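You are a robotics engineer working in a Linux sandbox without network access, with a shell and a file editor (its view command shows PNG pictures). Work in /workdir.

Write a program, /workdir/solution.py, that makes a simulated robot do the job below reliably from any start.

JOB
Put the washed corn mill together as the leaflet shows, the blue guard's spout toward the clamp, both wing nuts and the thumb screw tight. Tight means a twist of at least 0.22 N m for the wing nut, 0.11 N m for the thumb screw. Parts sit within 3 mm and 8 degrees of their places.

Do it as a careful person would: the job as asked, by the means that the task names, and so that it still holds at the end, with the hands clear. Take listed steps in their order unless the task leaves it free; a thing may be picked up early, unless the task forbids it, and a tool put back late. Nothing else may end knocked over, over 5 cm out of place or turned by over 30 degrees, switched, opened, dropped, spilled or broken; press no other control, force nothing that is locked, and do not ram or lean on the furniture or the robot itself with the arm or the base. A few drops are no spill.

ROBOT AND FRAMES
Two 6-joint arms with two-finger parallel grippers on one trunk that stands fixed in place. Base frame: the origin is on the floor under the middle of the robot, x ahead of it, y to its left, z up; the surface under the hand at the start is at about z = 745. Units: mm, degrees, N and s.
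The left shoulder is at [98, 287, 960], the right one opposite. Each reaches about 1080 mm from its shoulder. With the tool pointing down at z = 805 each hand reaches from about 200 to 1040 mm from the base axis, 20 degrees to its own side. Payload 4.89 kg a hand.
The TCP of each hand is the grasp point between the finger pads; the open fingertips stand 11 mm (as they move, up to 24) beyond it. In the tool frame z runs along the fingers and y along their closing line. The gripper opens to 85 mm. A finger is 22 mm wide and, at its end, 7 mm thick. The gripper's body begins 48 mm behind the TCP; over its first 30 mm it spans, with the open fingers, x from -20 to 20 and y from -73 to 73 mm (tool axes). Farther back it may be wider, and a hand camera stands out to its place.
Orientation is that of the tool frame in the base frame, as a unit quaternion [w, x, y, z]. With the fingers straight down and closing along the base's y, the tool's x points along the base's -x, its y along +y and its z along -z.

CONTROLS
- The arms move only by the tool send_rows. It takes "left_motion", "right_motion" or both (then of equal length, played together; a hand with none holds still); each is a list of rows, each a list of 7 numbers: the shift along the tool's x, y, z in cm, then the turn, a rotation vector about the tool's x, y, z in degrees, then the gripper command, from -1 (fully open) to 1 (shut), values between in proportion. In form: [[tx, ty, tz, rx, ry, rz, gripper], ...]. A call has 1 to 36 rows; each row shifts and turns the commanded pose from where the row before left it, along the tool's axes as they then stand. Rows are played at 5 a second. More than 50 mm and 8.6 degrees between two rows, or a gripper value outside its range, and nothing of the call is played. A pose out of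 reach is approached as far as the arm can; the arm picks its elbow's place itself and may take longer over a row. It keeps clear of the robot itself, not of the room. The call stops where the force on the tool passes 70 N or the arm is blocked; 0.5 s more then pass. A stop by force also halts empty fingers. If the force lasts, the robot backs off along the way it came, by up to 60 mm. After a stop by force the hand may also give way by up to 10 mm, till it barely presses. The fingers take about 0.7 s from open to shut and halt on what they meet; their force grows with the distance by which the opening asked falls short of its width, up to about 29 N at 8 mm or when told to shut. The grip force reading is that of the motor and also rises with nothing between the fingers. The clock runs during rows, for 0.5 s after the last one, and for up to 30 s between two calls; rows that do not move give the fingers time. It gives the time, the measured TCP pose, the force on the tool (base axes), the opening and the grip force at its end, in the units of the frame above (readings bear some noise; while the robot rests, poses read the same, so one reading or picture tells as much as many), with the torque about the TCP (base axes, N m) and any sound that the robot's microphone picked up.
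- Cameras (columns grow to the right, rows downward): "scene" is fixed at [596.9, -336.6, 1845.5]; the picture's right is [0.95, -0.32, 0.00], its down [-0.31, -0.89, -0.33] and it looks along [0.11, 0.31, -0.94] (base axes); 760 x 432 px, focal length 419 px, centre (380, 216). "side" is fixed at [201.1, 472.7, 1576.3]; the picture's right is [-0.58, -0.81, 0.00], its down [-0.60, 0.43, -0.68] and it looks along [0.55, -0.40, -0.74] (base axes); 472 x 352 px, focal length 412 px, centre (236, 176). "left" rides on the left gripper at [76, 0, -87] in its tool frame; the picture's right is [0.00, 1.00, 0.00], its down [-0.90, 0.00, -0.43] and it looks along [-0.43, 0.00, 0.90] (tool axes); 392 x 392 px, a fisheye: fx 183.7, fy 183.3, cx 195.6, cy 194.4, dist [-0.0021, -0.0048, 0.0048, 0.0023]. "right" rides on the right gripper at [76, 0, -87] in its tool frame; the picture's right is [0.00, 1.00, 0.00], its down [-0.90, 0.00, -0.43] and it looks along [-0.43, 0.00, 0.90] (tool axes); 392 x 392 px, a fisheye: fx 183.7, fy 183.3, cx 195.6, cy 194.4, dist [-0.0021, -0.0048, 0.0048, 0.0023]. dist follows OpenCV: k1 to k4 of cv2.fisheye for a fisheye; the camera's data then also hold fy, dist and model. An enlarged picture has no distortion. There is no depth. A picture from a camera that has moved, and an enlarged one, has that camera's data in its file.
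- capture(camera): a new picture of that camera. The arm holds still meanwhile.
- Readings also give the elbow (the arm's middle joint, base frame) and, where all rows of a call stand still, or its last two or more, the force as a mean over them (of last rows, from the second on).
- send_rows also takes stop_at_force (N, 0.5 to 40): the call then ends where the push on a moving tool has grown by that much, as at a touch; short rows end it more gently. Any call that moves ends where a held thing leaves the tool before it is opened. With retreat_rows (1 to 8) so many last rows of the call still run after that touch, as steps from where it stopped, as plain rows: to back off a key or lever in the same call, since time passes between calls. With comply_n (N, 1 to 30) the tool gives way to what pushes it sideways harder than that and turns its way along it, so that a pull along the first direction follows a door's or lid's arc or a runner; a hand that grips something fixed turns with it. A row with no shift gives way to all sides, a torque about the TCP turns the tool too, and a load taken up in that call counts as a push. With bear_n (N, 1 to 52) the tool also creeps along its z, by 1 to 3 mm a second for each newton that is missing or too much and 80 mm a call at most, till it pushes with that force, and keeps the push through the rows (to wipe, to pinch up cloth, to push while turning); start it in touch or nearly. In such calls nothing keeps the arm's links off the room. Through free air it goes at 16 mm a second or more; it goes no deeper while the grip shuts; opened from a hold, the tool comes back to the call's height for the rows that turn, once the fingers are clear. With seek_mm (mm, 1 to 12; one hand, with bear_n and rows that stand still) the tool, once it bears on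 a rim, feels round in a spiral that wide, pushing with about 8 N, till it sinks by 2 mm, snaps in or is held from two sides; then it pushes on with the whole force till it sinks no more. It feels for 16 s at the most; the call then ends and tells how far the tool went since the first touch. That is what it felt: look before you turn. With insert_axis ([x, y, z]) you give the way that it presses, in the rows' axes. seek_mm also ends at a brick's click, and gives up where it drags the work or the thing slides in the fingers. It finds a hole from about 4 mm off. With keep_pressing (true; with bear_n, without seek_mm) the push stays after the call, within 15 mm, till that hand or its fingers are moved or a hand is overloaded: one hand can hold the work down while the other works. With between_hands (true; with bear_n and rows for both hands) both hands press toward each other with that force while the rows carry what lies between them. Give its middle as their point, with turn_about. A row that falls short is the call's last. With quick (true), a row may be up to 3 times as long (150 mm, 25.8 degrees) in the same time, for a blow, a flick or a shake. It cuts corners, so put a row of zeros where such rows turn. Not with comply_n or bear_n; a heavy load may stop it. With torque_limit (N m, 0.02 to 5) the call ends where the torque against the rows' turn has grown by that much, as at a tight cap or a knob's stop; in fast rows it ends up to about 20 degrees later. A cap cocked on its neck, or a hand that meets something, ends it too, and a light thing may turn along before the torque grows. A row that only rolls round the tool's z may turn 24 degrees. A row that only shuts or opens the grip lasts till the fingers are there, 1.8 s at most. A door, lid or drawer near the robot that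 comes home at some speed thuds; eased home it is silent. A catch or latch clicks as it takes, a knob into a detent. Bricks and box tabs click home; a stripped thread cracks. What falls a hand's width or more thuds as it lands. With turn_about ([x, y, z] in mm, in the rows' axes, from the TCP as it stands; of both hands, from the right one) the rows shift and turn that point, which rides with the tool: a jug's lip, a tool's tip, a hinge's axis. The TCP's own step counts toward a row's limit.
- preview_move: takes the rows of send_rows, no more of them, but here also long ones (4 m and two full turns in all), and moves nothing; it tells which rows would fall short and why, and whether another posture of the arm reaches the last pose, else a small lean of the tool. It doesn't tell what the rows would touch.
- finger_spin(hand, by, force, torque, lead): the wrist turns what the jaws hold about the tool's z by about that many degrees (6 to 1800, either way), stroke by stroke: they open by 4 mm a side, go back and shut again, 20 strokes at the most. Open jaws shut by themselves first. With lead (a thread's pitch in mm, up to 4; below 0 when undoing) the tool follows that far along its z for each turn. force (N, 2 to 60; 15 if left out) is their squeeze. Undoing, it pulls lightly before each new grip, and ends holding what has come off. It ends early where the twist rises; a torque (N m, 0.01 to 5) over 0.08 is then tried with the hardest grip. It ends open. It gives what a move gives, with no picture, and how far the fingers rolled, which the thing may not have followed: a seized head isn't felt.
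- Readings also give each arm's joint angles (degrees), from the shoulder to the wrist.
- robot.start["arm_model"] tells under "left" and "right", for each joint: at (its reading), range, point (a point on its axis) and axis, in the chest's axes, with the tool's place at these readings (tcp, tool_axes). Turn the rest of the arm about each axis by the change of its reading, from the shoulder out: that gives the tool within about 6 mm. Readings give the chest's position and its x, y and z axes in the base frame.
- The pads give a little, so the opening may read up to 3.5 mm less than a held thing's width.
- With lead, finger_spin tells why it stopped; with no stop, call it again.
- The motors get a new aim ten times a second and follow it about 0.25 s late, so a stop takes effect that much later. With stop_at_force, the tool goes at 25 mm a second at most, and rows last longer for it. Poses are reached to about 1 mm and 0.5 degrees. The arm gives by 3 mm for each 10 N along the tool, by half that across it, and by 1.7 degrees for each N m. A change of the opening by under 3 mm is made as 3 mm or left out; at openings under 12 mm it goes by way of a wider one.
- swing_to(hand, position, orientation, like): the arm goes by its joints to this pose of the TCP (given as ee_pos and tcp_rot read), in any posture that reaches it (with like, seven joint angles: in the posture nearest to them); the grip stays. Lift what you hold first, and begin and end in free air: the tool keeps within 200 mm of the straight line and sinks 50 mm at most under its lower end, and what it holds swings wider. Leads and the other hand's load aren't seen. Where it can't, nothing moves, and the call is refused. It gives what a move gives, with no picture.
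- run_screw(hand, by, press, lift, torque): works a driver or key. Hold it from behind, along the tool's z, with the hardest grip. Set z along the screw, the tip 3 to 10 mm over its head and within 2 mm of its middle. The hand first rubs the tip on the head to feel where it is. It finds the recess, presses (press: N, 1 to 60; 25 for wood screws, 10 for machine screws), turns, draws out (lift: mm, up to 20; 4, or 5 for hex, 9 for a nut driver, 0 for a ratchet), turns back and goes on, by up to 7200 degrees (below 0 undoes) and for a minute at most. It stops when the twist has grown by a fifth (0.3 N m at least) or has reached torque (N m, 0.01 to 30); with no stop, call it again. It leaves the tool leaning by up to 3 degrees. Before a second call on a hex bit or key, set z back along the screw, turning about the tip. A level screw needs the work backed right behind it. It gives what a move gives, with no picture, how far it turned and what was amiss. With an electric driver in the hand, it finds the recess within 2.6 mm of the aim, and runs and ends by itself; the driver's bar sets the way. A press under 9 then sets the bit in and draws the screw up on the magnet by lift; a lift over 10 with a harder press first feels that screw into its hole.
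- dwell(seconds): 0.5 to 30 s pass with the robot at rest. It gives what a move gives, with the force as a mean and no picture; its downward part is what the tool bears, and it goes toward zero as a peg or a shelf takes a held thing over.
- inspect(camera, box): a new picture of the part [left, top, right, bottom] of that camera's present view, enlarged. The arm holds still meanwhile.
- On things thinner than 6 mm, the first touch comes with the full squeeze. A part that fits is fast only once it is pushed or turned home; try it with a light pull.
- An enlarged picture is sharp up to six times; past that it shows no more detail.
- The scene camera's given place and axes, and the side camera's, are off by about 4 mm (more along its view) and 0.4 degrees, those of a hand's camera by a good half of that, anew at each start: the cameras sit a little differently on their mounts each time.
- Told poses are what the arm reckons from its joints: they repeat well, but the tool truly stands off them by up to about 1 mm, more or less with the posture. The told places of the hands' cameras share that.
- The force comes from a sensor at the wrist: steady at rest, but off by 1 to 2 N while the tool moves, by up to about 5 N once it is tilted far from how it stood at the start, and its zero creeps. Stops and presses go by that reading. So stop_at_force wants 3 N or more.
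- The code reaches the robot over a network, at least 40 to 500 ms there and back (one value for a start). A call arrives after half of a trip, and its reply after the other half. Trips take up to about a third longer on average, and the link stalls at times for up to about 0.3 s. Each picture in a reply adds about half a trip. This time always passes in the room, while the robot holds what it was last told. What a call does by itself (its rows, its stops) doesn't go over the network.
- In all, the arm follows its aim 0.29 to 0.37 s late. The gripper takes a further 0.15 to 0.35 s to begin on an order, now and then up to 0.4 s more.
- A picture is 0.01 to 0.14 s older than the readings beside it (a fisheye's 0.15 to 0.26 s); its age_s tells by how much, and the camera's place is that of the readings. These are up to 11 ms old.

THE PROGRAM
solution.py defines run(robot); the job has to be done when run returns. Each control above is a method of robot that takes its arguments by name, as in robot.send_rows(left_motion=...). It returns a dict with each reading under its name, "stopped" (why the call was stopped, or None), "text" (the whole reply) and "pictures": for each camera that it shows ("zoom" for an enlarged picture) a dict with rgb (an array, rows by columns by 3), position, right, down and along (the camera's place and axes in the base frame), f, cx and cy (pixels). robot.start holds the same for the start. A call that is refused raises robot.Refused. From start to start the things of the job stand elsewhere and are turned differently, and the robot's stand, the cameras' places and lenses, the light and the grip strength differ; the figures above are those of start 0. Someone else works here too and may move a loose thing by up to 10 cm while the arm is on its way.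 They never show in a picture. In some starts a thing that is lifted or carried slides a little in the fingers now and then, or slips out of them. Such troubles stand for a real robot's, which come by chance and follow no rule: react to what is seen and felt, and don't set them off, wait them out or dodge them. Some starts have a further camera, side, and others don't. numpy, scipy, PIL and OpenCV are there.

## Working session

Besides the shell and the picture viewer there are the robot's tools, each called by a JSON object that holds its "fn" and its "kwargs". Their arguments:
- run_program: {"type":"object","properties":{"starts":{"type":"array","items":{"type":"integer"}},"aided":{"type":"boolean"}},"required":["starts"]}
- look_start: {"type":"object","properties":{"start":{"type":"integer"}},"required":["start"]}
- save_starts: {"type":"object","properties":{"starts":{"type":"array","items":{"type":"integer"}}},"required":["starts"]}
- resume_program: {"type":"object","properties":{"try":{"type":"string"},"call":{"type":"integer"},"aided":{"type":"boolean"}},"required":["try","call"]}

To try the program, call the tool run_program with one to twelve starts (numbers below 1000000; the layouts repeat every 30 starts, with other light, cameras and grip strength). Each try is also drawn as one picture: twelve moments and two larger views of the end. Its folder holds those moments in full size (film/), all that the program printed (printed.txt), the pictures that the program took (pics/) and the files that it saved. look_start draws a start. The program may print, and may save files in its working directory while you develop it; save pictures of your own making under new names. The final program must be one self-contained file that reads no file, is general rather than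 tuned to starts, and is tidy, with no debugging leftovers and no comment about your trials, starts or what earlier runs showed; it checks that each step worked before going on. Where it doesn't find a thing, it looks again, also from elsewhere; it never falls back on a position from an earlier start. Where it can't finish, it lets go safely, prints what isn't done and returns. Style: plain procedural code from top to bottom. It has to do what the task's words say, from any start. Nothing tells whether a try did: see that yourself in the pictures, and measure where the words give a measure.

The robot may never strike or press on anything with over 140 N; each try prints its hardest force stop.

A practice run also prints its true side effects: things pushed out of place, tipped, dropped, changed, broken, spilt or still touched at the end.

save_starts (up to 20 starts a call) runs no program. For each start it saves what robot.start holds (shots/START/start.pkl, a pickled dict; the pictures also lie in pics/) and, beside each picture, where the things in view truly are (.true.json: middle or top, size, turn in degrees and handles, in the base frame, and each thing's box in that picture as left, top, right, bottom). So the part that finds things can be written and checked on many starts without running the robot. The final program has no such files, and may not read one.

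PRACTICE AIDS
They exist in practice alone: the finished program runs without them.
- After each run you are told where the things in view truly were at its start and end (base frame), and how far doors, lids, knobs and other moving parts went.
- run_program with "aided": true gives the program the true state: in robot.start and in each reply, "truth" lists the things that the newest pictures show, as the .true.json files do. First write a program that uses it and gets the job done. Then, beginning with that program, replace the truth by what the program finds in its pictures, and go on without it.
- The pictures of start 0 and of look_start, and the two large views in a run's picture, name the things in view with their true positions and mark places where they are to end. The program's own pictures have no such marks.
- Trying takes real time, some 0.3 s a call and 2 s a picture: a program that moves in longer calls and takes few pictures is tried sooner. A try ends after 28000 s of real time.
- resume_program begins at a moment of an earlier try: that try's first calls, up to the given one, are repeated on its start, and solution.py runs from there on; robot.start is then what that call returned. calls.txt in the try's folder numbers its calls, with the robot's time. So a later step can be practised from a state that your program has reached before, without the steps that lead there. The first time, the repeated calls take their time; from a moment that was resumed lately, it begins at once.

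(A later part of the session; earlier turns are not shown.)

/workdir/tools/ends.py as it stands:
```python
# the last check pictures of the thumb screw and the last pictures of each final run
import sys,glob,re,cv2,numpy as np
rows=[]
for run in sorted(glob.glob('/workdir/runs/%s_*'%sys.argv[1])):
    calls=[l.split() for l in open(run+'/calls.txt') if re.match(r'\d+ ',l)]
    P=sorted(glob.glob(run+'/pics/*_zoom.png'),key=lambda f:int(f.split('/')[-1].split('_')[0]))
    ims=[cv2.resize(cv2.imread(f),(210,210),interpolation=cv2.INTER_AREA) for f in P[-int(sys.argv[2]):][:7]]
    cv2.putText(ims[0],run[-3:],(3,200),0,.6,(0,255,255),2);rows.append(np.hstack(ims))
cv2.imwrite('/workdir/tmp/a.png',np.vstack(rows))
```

View /workdir/tmp/b.png

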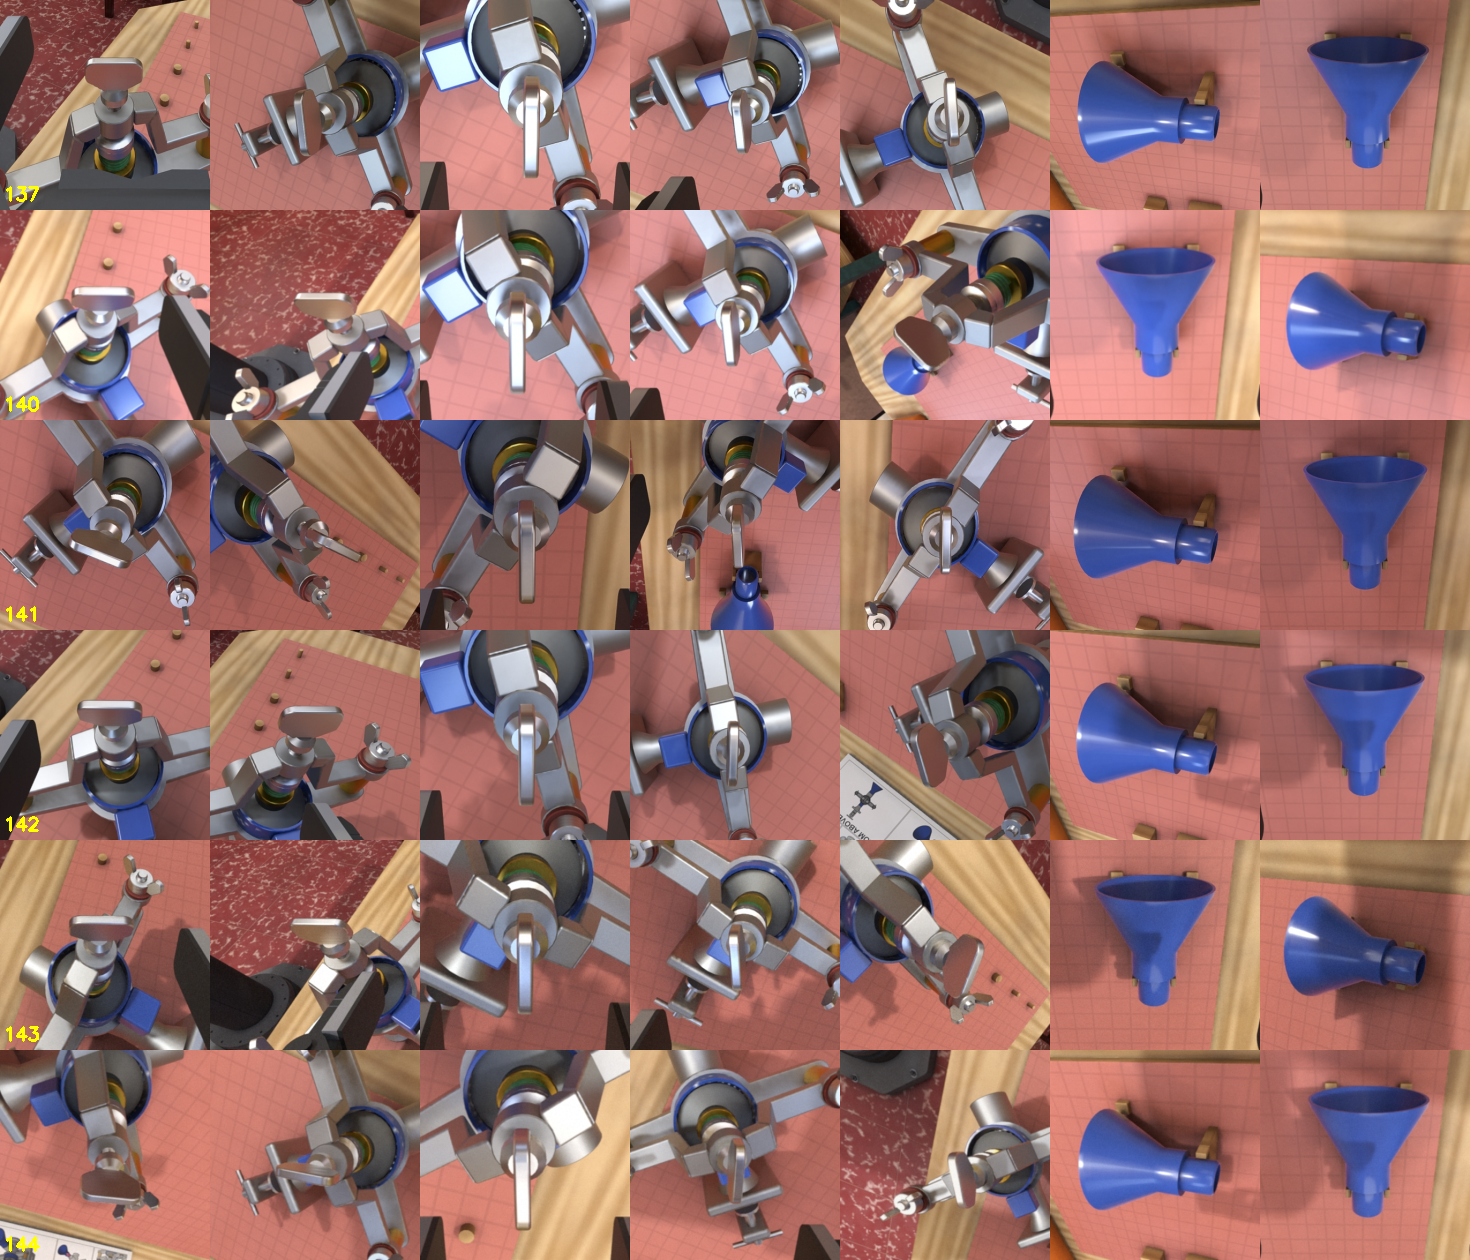

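View /workdir/tmp/a.png

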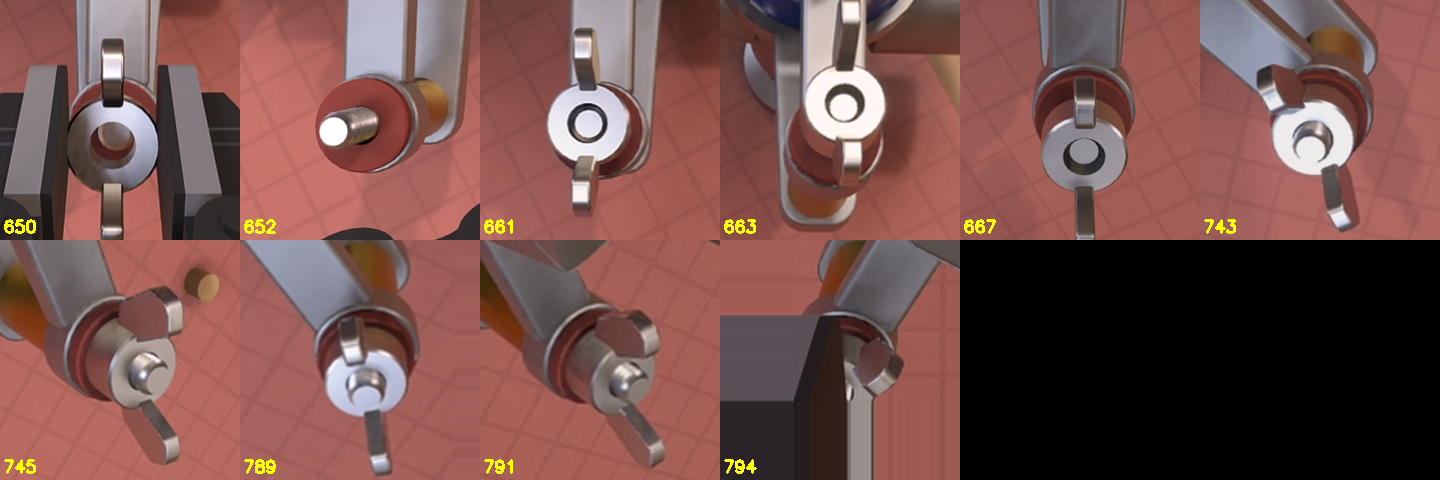

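{"fn": "run_program", "kwargs": {"starts": [145,146,147,148,149,150]}}

```text
start 145: the program ran to its end; ended at 1599 s after 893 calls; force stops 0; side effects: none; picture: runs/063_start145/film.png
truly, at the start (base frame, mm): mill body middle [776.0, -164.0, 826.0], turned 9.0 degrees; auger middle [942.0, -249.0, 769.0], turned -167.0 degrees; ring burr middle [681.0, 207.0, 758.0], turned -163.0 degrees; hub burr middle [776.0, 174.0, 763.0], turned -90.0 degrees; meal guard middle [787.0, 79.0, 765.0], turned -180.0 degrees; thrust ring middle [766.0, -532.0, 757.0], turned -177.0 degrees; mill spring middle [804.0, -476.0, 761.0], turned -146.0 degrees; thrust cup middle [693.0, -450.0, 760.0], turned 30.0 degrees; mill yoke middle [936.0, 278.0, 779.0], turned 10.0 degrees; spacer sleeve middle [796.0, 292.0, 769.0], turned -38.0 degrees; fibre washer middle [696.0, 144.0, 766.0], turned -90.0 degrees; spacer sleeve middle [855.0, 292.0, 769.0], turned 90.0 degrees; fibre washer middle [696.0, 84.0, 766.0], turned -90.0 degrees; mill hopper middle [725.0, -365.0, 796.0], turned 90.0 degrees; wing nut middle [811.0, 239.0, 764.0], turned -88.0 degrees; wing nut middle [1032.0, 117.0, 755.0], turned 141.0 degrees
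truly, at the end (base frame, mm): mill body middle [744.0, -132.0, 826.0], turned 120.0 degrees; auger middle [721.0, -89.0, 824.0], turned 163.0 degrees; ring burr middle [721.0, -90.0, 843.0], turned -180.0 degrees; hub burr middle [721.0, -89.0, 857.0], turned -104.0 degrees; meal guard middle [726.0, -99.0, 850.0], turned 120.0 degrees; thrust ring middle [721.0, -89.0, 870.0], turned -147.0 degrees; mill spring middle [722.0, -88.0, 880.0], turned -93.0 degrees; thrust cup middle [722.0, -89.0, 893.0], turned -38.0 degrees; mill yoke middle [721.0, -90.0, 894.0], turned -60.0 degrees; spacer sleeve middle [653.0, -129.0, 854.0], turned -94.0 degrees; fibre washer middle [789.0, -51.0, 881.0], turned -105.0 degrees; spacer sleeve middle [789.0, -51.0, 854.0], turned 109.0 degrees; fibre washer middle [654.0, -128.0, 881.0], turned -83.0 degrees; mill hopper middle [680.0, -20.0, 807.0], turned 21.0 degrees; wing nut middle [653.0, -129.0, 893.0], turned -53.0 degrees; wing nut middle [788.0, -51.0, 893.0], turned 54.0 degrees
Fitted: auger
Slipped out of the fingers: ring burr
Fitted: ring burr
Fitted: hub burr
Fitted: guard
Fitted: thrust ring
Fitted: spring
Slipped out of the fingers: cup
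Fitted: cup
Slipped out of the fingers: sleeve
Fitted: sleeve
Slipped out of the fingers: sleeve
Fitted: sleeve
Fitted: yoke
Fitted: washer
Fitted: washer
Fitted: wing nut
Fitted: wing nut
Fitted: thumb screw
Fitted: hopper

start 146: the program ran to its end; ended at 1706 s after 849 calls; force stops 0; side effects: none; picture: runs/063_start146/film.png
truly, at the start (base frame, mm): mill body middle [857.0, -143.0, 826.0], turned -179.0 degrees; auger middle [749.0, -329.0, 769.0], turned -98.0 degrees; ring burr middle [798.0, 239.0, 758.0], turned 37.0 degrees; hub burr middle [785.0, 110.0, 763.0], turned -90.0 degrees; meal guard middle [848.0, 13.0, 765.0], turned 33.0 degrees; thrust ring middle [765.0, -562.0, 757.0], turned -110.0 degrees; mill spring middle [890.0, -514.0, 761.0], turned -112.0 degrees; thrust cup middle [971.0, -430.0, 757.0], turned -72.0 degrees; mill yoke middle [948.0, 205.0, 779.0], turned -22.0 degrees; spacer sleeve middle [670.0, 186.0, 769.0], turned 176.0 degrees; fibre washer middle [705.0, 80.0, 766.0], turned -90.0 degrees; spacer sleeve middle [721.0, 147.0, 769.0], turned -60.0 degrees; fibre washer middle [705.0, 20.0, 766.0], turned -90.0 degrees; mill hopper middle [730.0, -429.0, 796.0], turned 90.0 degrees; wing nut middle [704.0, 222.0, 765.0], turned -98.0 degrees; wing nut middle [954.0, 0.0, 764.0], turned 2.0 degrees
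truly, at the end (base frame, mm): mill body middle [754.0, -136.0, 826.0], turned 150.0 degrees; auger middle [711.0, -111.0, 824.0], turned -26.0 degrees; ring burr middle [712.0, -112.0, 843.0], turned 30.0 degrees; hub burr middle [711.0, -111.0, 857.0], turned -118.0 degrees; meal guard middle [721.0, -116.0, 850.0], turned 150.0 degrees; thrust ring middle [711.0, -111.0, 870.0], turned -68.0 degrees; mill spring middle [710.0, -111.0, 880.0], turned -126.0 degrees; thrust cup middle [711.0, -112.0, 893.0], turned 37.0 degrees; mill yoke middle [713.0, -111.0, 894.0], turned -30.0 degrees; spacer sleeve middle [751.0, -44.0, 854.0], turned 163.0 degrees; fibre washer middle [750.0, -44.0, 881.0], turned -82.0 degrees; spacer sleeve middle [673.0, -179.0, 854.0], turned -74.0 degrees; fibre washer middle [673.0, -179.0, 881.0], turned -104.0 degrees; mill hopper middle [642.0, -71.0, 807.0], turned -93.0 degrees; wing nut middle [751.0, -44.0, 893.0], turned 143.0 degrees; wing nut middle [673.0, -179.0, 893.0], turned -53.0 degrees
Fitted: auger
Fitted: ring burr
Fitted: hub burr
Fitted: guard
Fitted: thrust ring
Fitted: spring
Fitted: cup
Fitted: sleeve
Fitted: sleeve
Fitted: yoke
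Fitted: washer
Fitted: washer
Fitted: wing nut
Fitted: wing nut
Fitted: thumb screw
Fitted: hopper

start 147: the program ran to its end; ended at 1661 s after 863 calls; force stops 0; side effects: none; picture: runs/063_start147/film.png
truly, at the start (base frame, mm): mill body middle [761.0, -65.0, 826.0], turned 176.0 degrees; auger middle [950.0, -181.0, 769.0], turned 130.0 degrees; ring burr middle [730.0, 379.0, 758.0], turned -4.0 degrees; hub burr middle [863.0, 398.0, 762.0], turned 91.0 degrees; meal guard middle [834.0, 191.0, 765.0], turned -117.0 degrees; thrust ring middle [731.0, -419.0, 757.0], turned 100.0 degrees; mill spring middle [792.0, -394.0, 761.0], turned 100.0 degrees; thrust cup middle [824.0, -206.0, 760.0], turned 34.0 degrees; mill yoke middle [954.0, 272.0, 779.0], turned -8.0 degrees; spacer sleeve middle [931.0, 412.0, 753.0], turned -3.0 degrees; fibre washer middle [705.0, 230.0, 766.0], turned -90.0 degrees; spacer sleeve middle [780.0, 384.0, 769.0], turned -15.0 degrees; fibre washer middle [705.0, 170.0, 766.0], turned -90.0 degrees; mill hopper middle [730.0, -279.0, 796.0], turned 90.0 degrees; wing nut middle [763.0, 287.0, 764.0], turned 84.0 degrees; wing nut middle [958.0, 51.0, 764.0], turned 25.0 degrees
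truly, at the end (base frame, mm): mill body middle [761.0, -65.0, 826.0], turned 175.0 degrees; auger middle [714.0, -61.0, 824.0], turned 174.0 degrees; ring burr middle [713.0, -62.0, 843.0], turned -64.0 degrees; hub burr middle [714.0, -61.0, 857.0], turned 79.0 degrees; meal guard middle [724.0, -62.0, 850.0], turned 176.0 degrees; thrust ring middle [714.0, -62.0, 870.0], turned 135.0 degrees; mill spring middle [713.0, -62.0, 880.0], turned 117.0 degrees; thrust cup middle [714.0, -61.0, 893.0], turned 39.0 degrees; mill yoke middle [714.0, -61.0, 894.0], turned -5.0 degrees; spacer sleeve middle [720.0, 16.0, 854.0], turned -7.0 degrees; fibre washer middle [708.0, -140.0, 881.0], turned -87.0 degrees; spacer sleeve middle [707.0, -139.0, 854.0], turned -144.0 degrees; fibre washer middle [719.0, 16.0, 881.0], turned -108.0 degrees; mill hopper middle [633.0, -56.0, 807.0], turned 76.0 degrees; wing nut middle [707.0, -139.0, 893.0], turned 165.0 degrees; wing nut middle [719.0, 16.0, 893.0], turned -14.0 degrees
Fitted: auger
Fitted: ring burr
Fitted: hub burr
Fitted: guard
Fitted: thrust ring
Fitted: spring
Fitted: cup
Slipped out of the fingers: sleeve
Fitted: sleeve
Fitted: sleeve
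Fitted: yoke
Fitted: washer
Fitted: washer
Slipped out of the fingers: wing nut
Fitted: wing nut
Fitted: wing nut
Fitted: thumb screw
Fitted: hopper

start 148: the program ran to its end; ended at 1645 s after 788 calls; force stops 0; side effects: none; picture: runs/063_start148/film.png
truly, at the start (base frame, mm): mill body middle [836.0, 42.0, 826.0], turned -169.0 degrees; auger middle [847.0, -105.0, 769.0], turned -102.0 degrees; ring burr middle [785.0, 400.0, 758.0], turned -90.0 degrees; hub burr middle [785.0, 310.0, 763.0], turned -90.0 degrees; meal guard middle [795.0, 215.0, 765.0], turned 180.0 degrees; thrust ring middle [885.0, -365.0, 757.0], turned -111.0 degrees; mill spring middle [945.0, -257.0, 761.0], turned -16.0 degrees; thrust cup middle [847.0, -174.0, 760.0], turned -1.0 degrees; mill yoke middle [930.0, 320.0, 779.0], turned 0.0 degrees; spacer sleeve middle [693.0, 437.0, 769.0], turned 76.0 degrees; fibre washer middle [705.0, 280.0, 766.0], turned -90.0 degrees; spacer sleeve middle [730.0, 418.0, 769.0], turned 122.0 degrees; fibre washer middle [705.0, 220.0, 766.0], turned -90.0 degrees; mill hopper middle [730.0, -229.0, 796.0], turned 90.0 degrees; wing nut middle [844.0, 382.0, 764.0], turned -111.0 degrees; wing nut middle [871.0, 272.0, 764.0], turned -22.0 degrees
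truly, at the end (base frame, mm): mill body middle [837.0, 42.0, 826.0], turned -169.0 degrees; auger middle [790.0, 33.0, 824.0], turned 116.0 degrees; ring burr middle [789.0, 33.0, 843.0], turned -109.0 degrees; hub burr middle [790.0, 32.0, 857.0], turned -66.0 degrees; meal guard middle [799.0, 35.0, 850.0], turned -168.0 degrees; thrust ring middle [790.0, 33.0, 870.0], turned -88.0 degrees; mill spring middle [789.0, 33.0, 880.0], turned 2.0 degrees; thrust cup middle [791.0, 33.0, 893.0], turned 20.0 degrees; mill yoke middle [790.0, 34.0, 894.0], turned 11.0 degrees; spacer sleeve middle [805.0, -44.0, 854.0], turned 52.0 degrees; fibre washer middle [775.0, 110.0, 881.0], turned -101.0 degrees; spacer sleeve middle [775.0, 109.0, 854.0], turned 106.0 degrees; fibre washer middle [805.0, -44.0, 881.0], turned -105.0 degrees; mill hopper middle [710.0, 17.0, 807.0], turned 57.0 degrees; wing nut middle [805.0, -44.0, 893.0], turned 155.0 degrees; wing nut middle [774.0, 109.0, 893.0], turned -41.0 degrees
Fitted: auger
Fitted: ring burr
Fitted: hub burr
Fitted: guard
Fitted: thrust ring
Fitted: spring
Fitted: cup
Fitted: sleeve
Fitted: sleeve
Fitted: yoke
Fitted: washer
Fitted: washer
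Fitted: wing nut
Fitted: wing nut
Fitted: thumb screw
Fitted: hopper

start 149: the program ran to its end; ended at 1951 s after 892 calls; force stops 0; side effects: none; picture: runs/063_start149/film.png
truly, at the start (base frame, mm): mill body middle [783.0, 24.0, 826.0], turned 82.0 degrees; auger middle [944.0, -153.0, 768.0], turned 2.0 degrees; ring burr middle [807.0, 430.0, 758.0], turned 8.0 degrees; hub burr middle [778.0, 300.0, 763.0], turned 83.0 degrees; meal guard middle [805.0, 218.0, 765.0], turned 8.0 degrees; thrust ring middle [855.0, -389.0, 757.0], turned -32.0 degrees; mill spring middle [705.0, -343.0, 761.0], turned -105.0 degrees; thrust cup middle [863.0, -185.0, 760.0], turned -124.0 degrees; mill yoke middle [953.0, 367.0, 779.0], turned -32.0 degrees; spacer sleeve middle [689.0, 391.0, 769.0], turned -128.0 degrees; fibre washer middle [705.0, 280.0, 766.0], turned -90.0 degrees; spacer sleeve middle [715.0, 356.0, 769.0], turned -7.0 degrees; fibre washer middle [705.0, 220.0, 766.0], turned -90.0 degrees; mill hopper middle [730.0, -229.0, 796.0], turned 90.0 degrees; wing nut middle [863.0, 363.0, 764.0], turned 112.0 degrees; wing nut middle [907.0, 202.0, 764.0], turned -89.0 degrees
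truly, at the end (base frame, mm): mill body middle [753.0, 6.0, 826.0], turned 120.0 degrees; auger middle [730.0, 48.0, 824.0], turned 29.0 degrees; ring burr middle [729.0, 48.0, 843.0], turned -60.0 degrees; hub burr middle [730.0, 48.0, 857.0], turned 30.0 degrees; meal guard middle [735.0, 39.0, 850.0], turned 120.0 degrees; thrust ring middle [730.0, 47.0, 870.0], turned 60.0 degrees; mill spring middle [731.0, 47.0, 880.0], turned -82.0 degrees; thrust cup middle [730.0, 47.0, 893.0], turned -110.0 degrees; mill yoke middle [730.0, 48.0, 894.0], turned -60.0 degrees; spacer sleeve middle [661.0, 8.0, 854.0], turned -172.0 degrees; fibre washer middle [796.0, 88.0, 881.0], turned -103.0 degrees; spacer sleeve middle [796.0, 88.0, 854.0], turned -75.0 degrees; fibre washer middle [661.0, 8.0, 881.0], turned -105.0 degrees; mill hopper middle [688.0, 118.0, 807.0], turned -57.0 degrees; wing nut middle [796.0, 87.0, 893.0], turned 141.0 degrees; wing nut middle [662.0, 8.0, 893.0], turned -54.0 degrees
Fitted: auger
Slipped out of the fingers: ring burr
Fitted: ring burr
Fitted: hub burr
Fitted: guard
Fitted: thrust ring
Fitted: spring
Fitted: cup
Fitted: sleeve
Fitted: sleeve
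Fitted: yoke
Fitted: washer
Fitted: washer
Fitted: wing nut
Slipped out of the fingers: wing nut
Fitted: wing nut
Fitted: thumb screw
Fitted: hopper

start 150: the program ran to its end; ended at 1531 s after 839 calls; force stops 0; side effects: none; picture: runs/063_start150/film.png
truly, at the start (base frame, mm): mill body middle [804.0, -9.0, 826.0], turned -15.0 degrees; auger middle [1050.0, -290.0, 759.0], turned 179.0 degrees; ring burr middle [795.0, 394.0, 757.0], turned 165.0 degrees; hub burr middle [862.0, 310.0, 763.0], turned 92.0 degrees; meal guard middle [854.0, 175.0, 765.0], turned -171.0 degrees; thrust ring middle [841.0, -461.0, 757.0], turned -143.0 degrees; mill spring middle [879.0, -374.0, 761.0], turned 174.0 degrees; thrust cup middle [775.0, -170.0, 760.0], turned -173.0 degrees; mill yoke middle [930.0, 270.0, 779.0], turned 0.0 degrees; spacer sleeve middle [638.0, 327.0, 753.0], turned 91.0 degrees; fibre washer middle [705.0, 230.0, 766.0], turned -90.0 degrees; spacer sleeve middle [703.0, 331.0, 769.0], turned -115.0 degrees; fibre washer middle [705.0, 170.0, 766.0], turned -90.0 degrees; mill hopper middle [730.0, -279.0, 796.0], turned 90.0 degrees; wing nut middle [876.0, 375.0, 764.0], turned -144.0 degrees; wing nut middle [1010.0, 231.0, 755.0], turned 42.0 degrees
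truly, at the end (base frame, mm): mill body middle [744.0, 6.0, 826.0], turned -32.0 degrees; auger middle [785.0, -19.0, 824.0], turned 71.0 degrees; ring burr middle [785.0, -20.0, 843.0], turned 148.0 degrees; hub burr middle [785.0, -19.0, 857.0], turned 74.0 degrees; meal guard middle [776.0, -14.0, 850.0], turned -32.0 degrees; thrust ring middle [785.0, -19.0, 870.0], turned -66.0 degrees; mill spring middle [785.0, -18.0, 880.0], turned -178.0 degrees; thrust cup middle [785.0, -19.0, 893.0], turned -147.0 degrees; mill yoke middle [785.0, -20.0, 894.0], turned -32.0 degrees; spacer sleeve middle [826.0, 47.0, 854.0], turned 91.0 degrees; fibre washer middle [744.0, -86.0, 881.0], turned -108.0 degrees; spacer sleeve middle [744.0, -86.0, 854.0], turned 132.0 degrees; fibre washer middle [825.0, 47.0, 881.0], turned -86.0 degrees; mill hopper middle [854.0, -62.0, 807.0], turned 74.0 degrees; wing nut middle [744.0, -86.0, 893.0], turned 142.0 degrees; wing nut middle [826.0, 47.0, 893.0], turned -9.0 degrees
Fitted: auger
Fitted: ring burr
Fitted: hub burr
Fitted: guard
Fitted: thrust ring
Fitted: spring
Fitted: cup
Fitted: sleeve
Fitted: sleeve
Fitted: yoke
Fitted: washer
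Fitted: washer
Fitted: wing nut
Fitted: wing nut
Fitted: thumb screw
Fitted: hopper
```

```bash
cd /workdir; cmp solution.py tmp/solution_062.py && echo same; ./py tools/ends.py 063 14; grep -n -i "trace\|truth\|pickle\|open(\|debug\|todo\|start [0-9]\|trial\|earlier" solution.py; head -24 solution.py; grep -c . solution.py; grep -h Slipped runs/062_start14[1-4]/printed.txt runs/063_*/printed.txt | wc -l; grep -l Slipped runs/062_*/printed.txt runs/063_*/printed.txt; cat src/75_threads.py
```

```text
same
538:    """Draws a pose that is about size mm off toward the pictures' edges, by random trials that close in."""
"""Puts the corn mill together as its leaflet shows.

The hand cameras find each part by fitting a model of its edges to pictures. For each step of the
leaflet a grasp is planned, the part is slid onto its seat by sight and touch, and a further look makes
sure that it is there. The wing nuts and the thumb screw are then turned till the wrist feels them tight.
Lengths are in mm and angles in degrees; a pose is a 4x4 matrix, in the base frame unless said otherwise.
"""
from itertools import islice, product

import cv2
import numpy as np
from scipy.spatial import KDTree
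from scipy.spatial.distance import cdist
from scipy.spatial.transform import Rotation

STATE = {}  # the robot, its last readings, and what is known of the bench and the things on it

# ---------------------------------------------------------------- poses

X, Y, Z = np.eye(3)


def unit(v):
    return v / np.maximum(np.linalg.norm(v, axis=-1, keepdims=True), 1e-9)
1703
9
runs/062_start143/printed.txt
runs/063_start145/printed.txt
runs/063_start147/printed.txt
runs/063_start149/printed.txt
# ---------------------------------------------------------------- tightening


def roll(hand, degrees, step, sink=0.0, **options):
    """Turns the tool about its axis while it sinks along it."""
    share = np.linspace(0, 1, int(abs(degrees) / step) + 2)[1:]
    return play(hand, list(STATE["aim"][hand] @ turn(Z, degrees * share) @ pose(sink * share[:, None] * Z)), **options)


def twist_of(hand):
    """The torque on a wrist about the vertical; above 0 where a thread resists."""
    return STATE["now"][hand + "_wrist_torque"][2]


def run_down(hand, thread, strokes):
    """Turns what stands between the fingers by half turns; tells whether it came tight.

    It is pressed lightly at first, and turned slowly near the end, in small steps once it resists."""
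    level, idle = STATE["aim"][hand][2, 3], [twist_of(hand)]
    for stroke in range(strokes + 6):
        set_fingers(hand, 0)
        if abs(opening_of(hand) - thread["width"]) > 3.5:
            trace("missed", opening_of(hand))
            return False
        twists, wary = [0], 0
        for _ in range(50):
            left = joints(hand, STATE["aim"][hand])[5] + 90
            if left < (-60 if wary > 0 else 1):
                break
            if wary > 0:
                free = roll(hand, 3, 4)
            elif stroke < strokes - 4:
                free = roll(hand, left, 23, PITCH / 2 + 1, torque_limit=0.15)
            else:
                free = roll(hand, left, 6, PITCH / 2, torque_limit=0.13)
            twists.append(twist_of(hand) - np.median(idle))
            wary = 4 if not free or twists[-1] > 0.09 else wary - 1
            if min(twists[-2:]) > thread["twist"]:
                trace("tight", stroke, strokes, np.array(twists), np.median(idle))
                return True
        trace("stroke", hand, stroke, twists)
        set_fingers(hand, thread["wide"])
        roll(hand, -180, 23, STATE["aim"][hand][2, 3] - level)
        idle.append(twist_of(hand))
    return False


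def tighten(thing, home):
    """Takes a nut or screw from above and runs it down to its home, a pose in the body's frame."""
    thread = THREADS[thing["name"]]
    rise = (inv(named("body")["pose"] @ home) @ thing["pose"])[2, 3]

    def grasp_poses():
        height = (named("body")["pose"] @ home)[2, 3] + thread["tips"] + finger_tip(thread["width"])
        return shift(*thing["pose"][:2, 3], height) @ turn(Z, heading(thing["pose"][:3, 0]) + np.array([0, 180])) @ DOWN

    hand = max(HANDS, key=lambda hand: reach_over(hand, grasp_poses()[0, :3, 3] + BACK_OFF * Z))
    k = np.argmin(np.abs(joints(hand, grasp_poses())[:, 5] - 20))
    set_fingers(hand, thread["wide"])
    tight = False
    if travel(hand, shift(z=BACK_OFF) @ grasp_poses()[k]):
        if centre(hand, thing) and glide(hand, grasp_poses()[k], 5, stop_at_force=8):
            tight = run_down(hand, thread, max(int(2 * rise / PITCH), 0))
        let_go(hand, thread["wide"])
    else:
        locate_mill()
    yaw = heading((inv(named("body")["pose"]) @ tool_of(hand))[:3, 0])
    return seated(thing, home @ turn(Z, yaw), hand) and tight


def fasten(thing, step):
    """Puts a nut or screw on its thread and makes it tight."""
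    for attempt in range(4):
        home = inv(named("body")["pose"]) @ seat_of(step)
        home = shift(*home[:2, 3], THREADS[thing["name"]]["home"])
        if attempt == 0 or np.linalg.norm((middle_of(thing) - seat_of(step)[:3, 3])[:2]) > 5:
            fit(thing, step)
        if tighten(thing, home):
            return
    raise RuntimeError(f"the {thing['name']} would not come tight")
```

View /workdir/tmp/a.png

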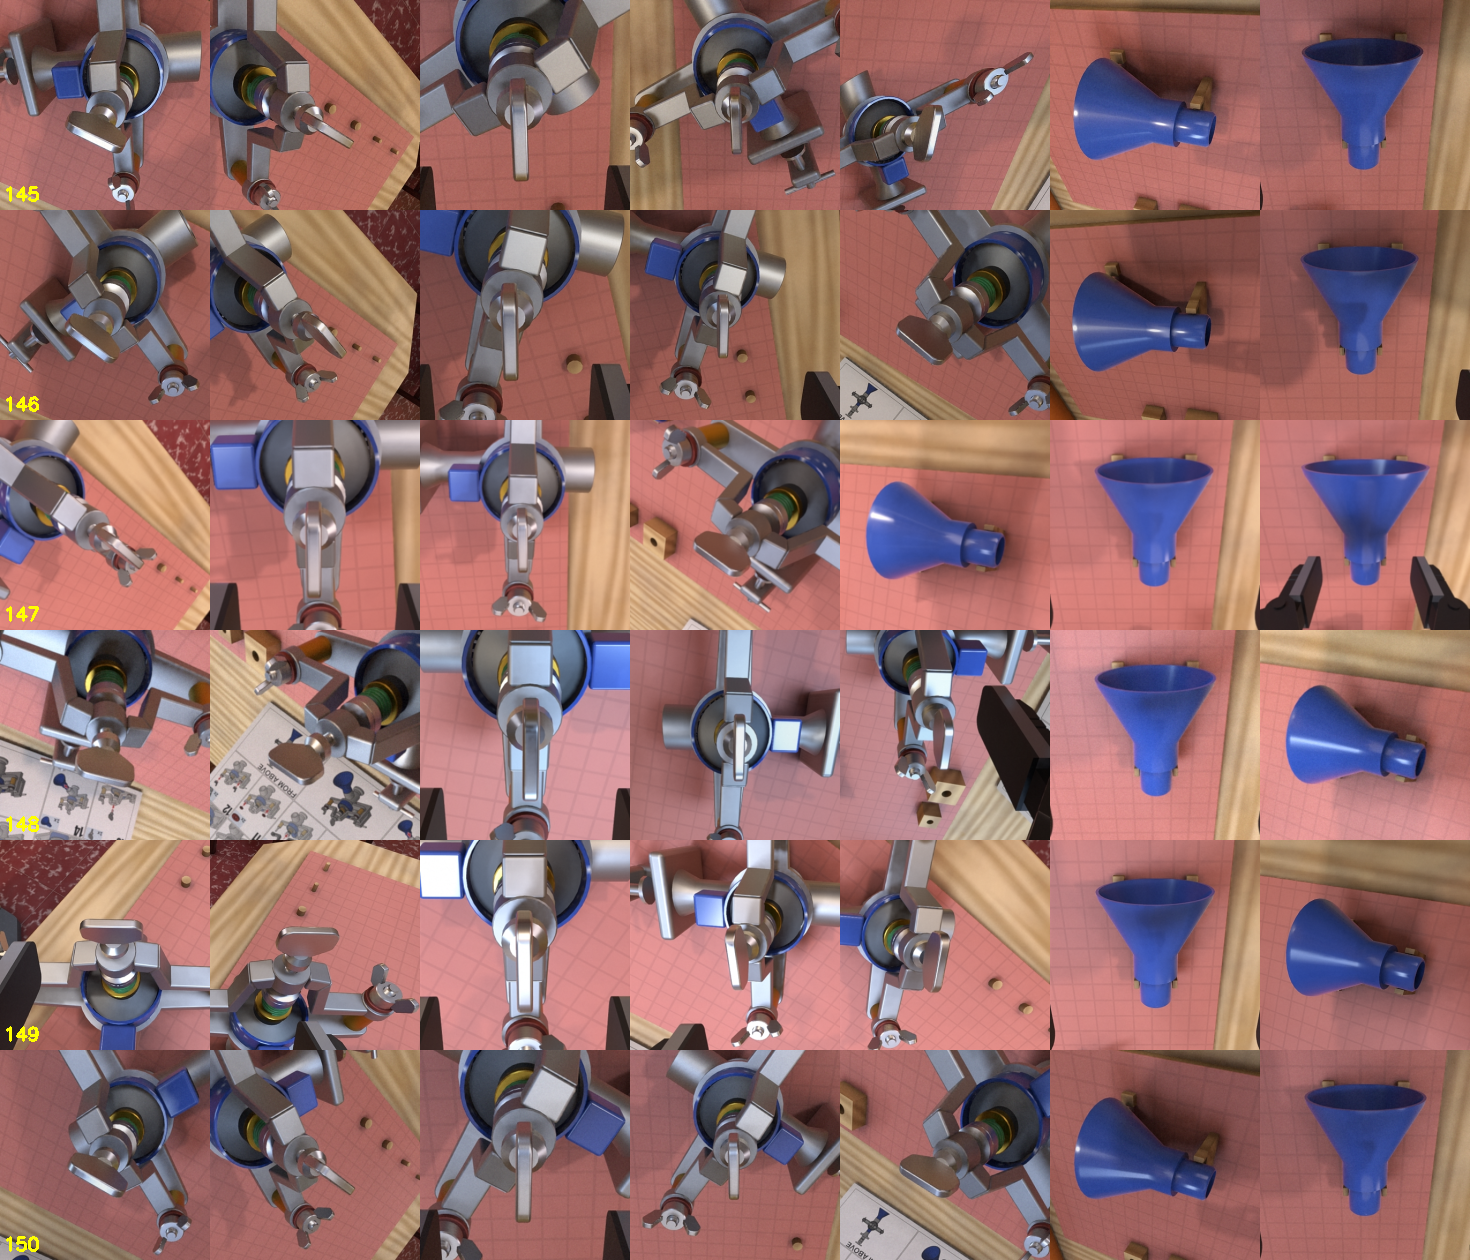

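View /workdir/runs/063_start145/film.png

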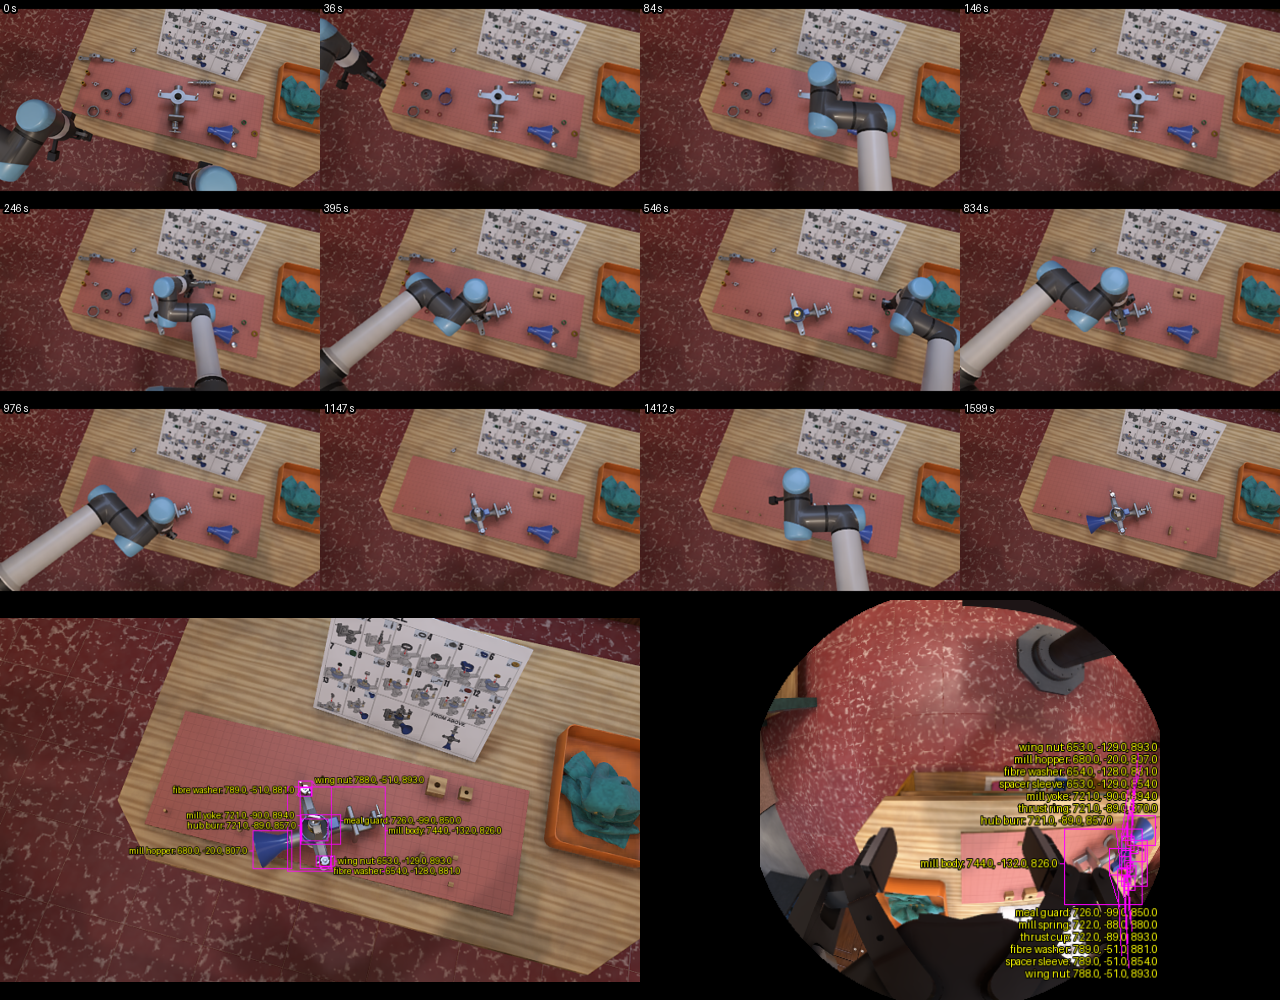

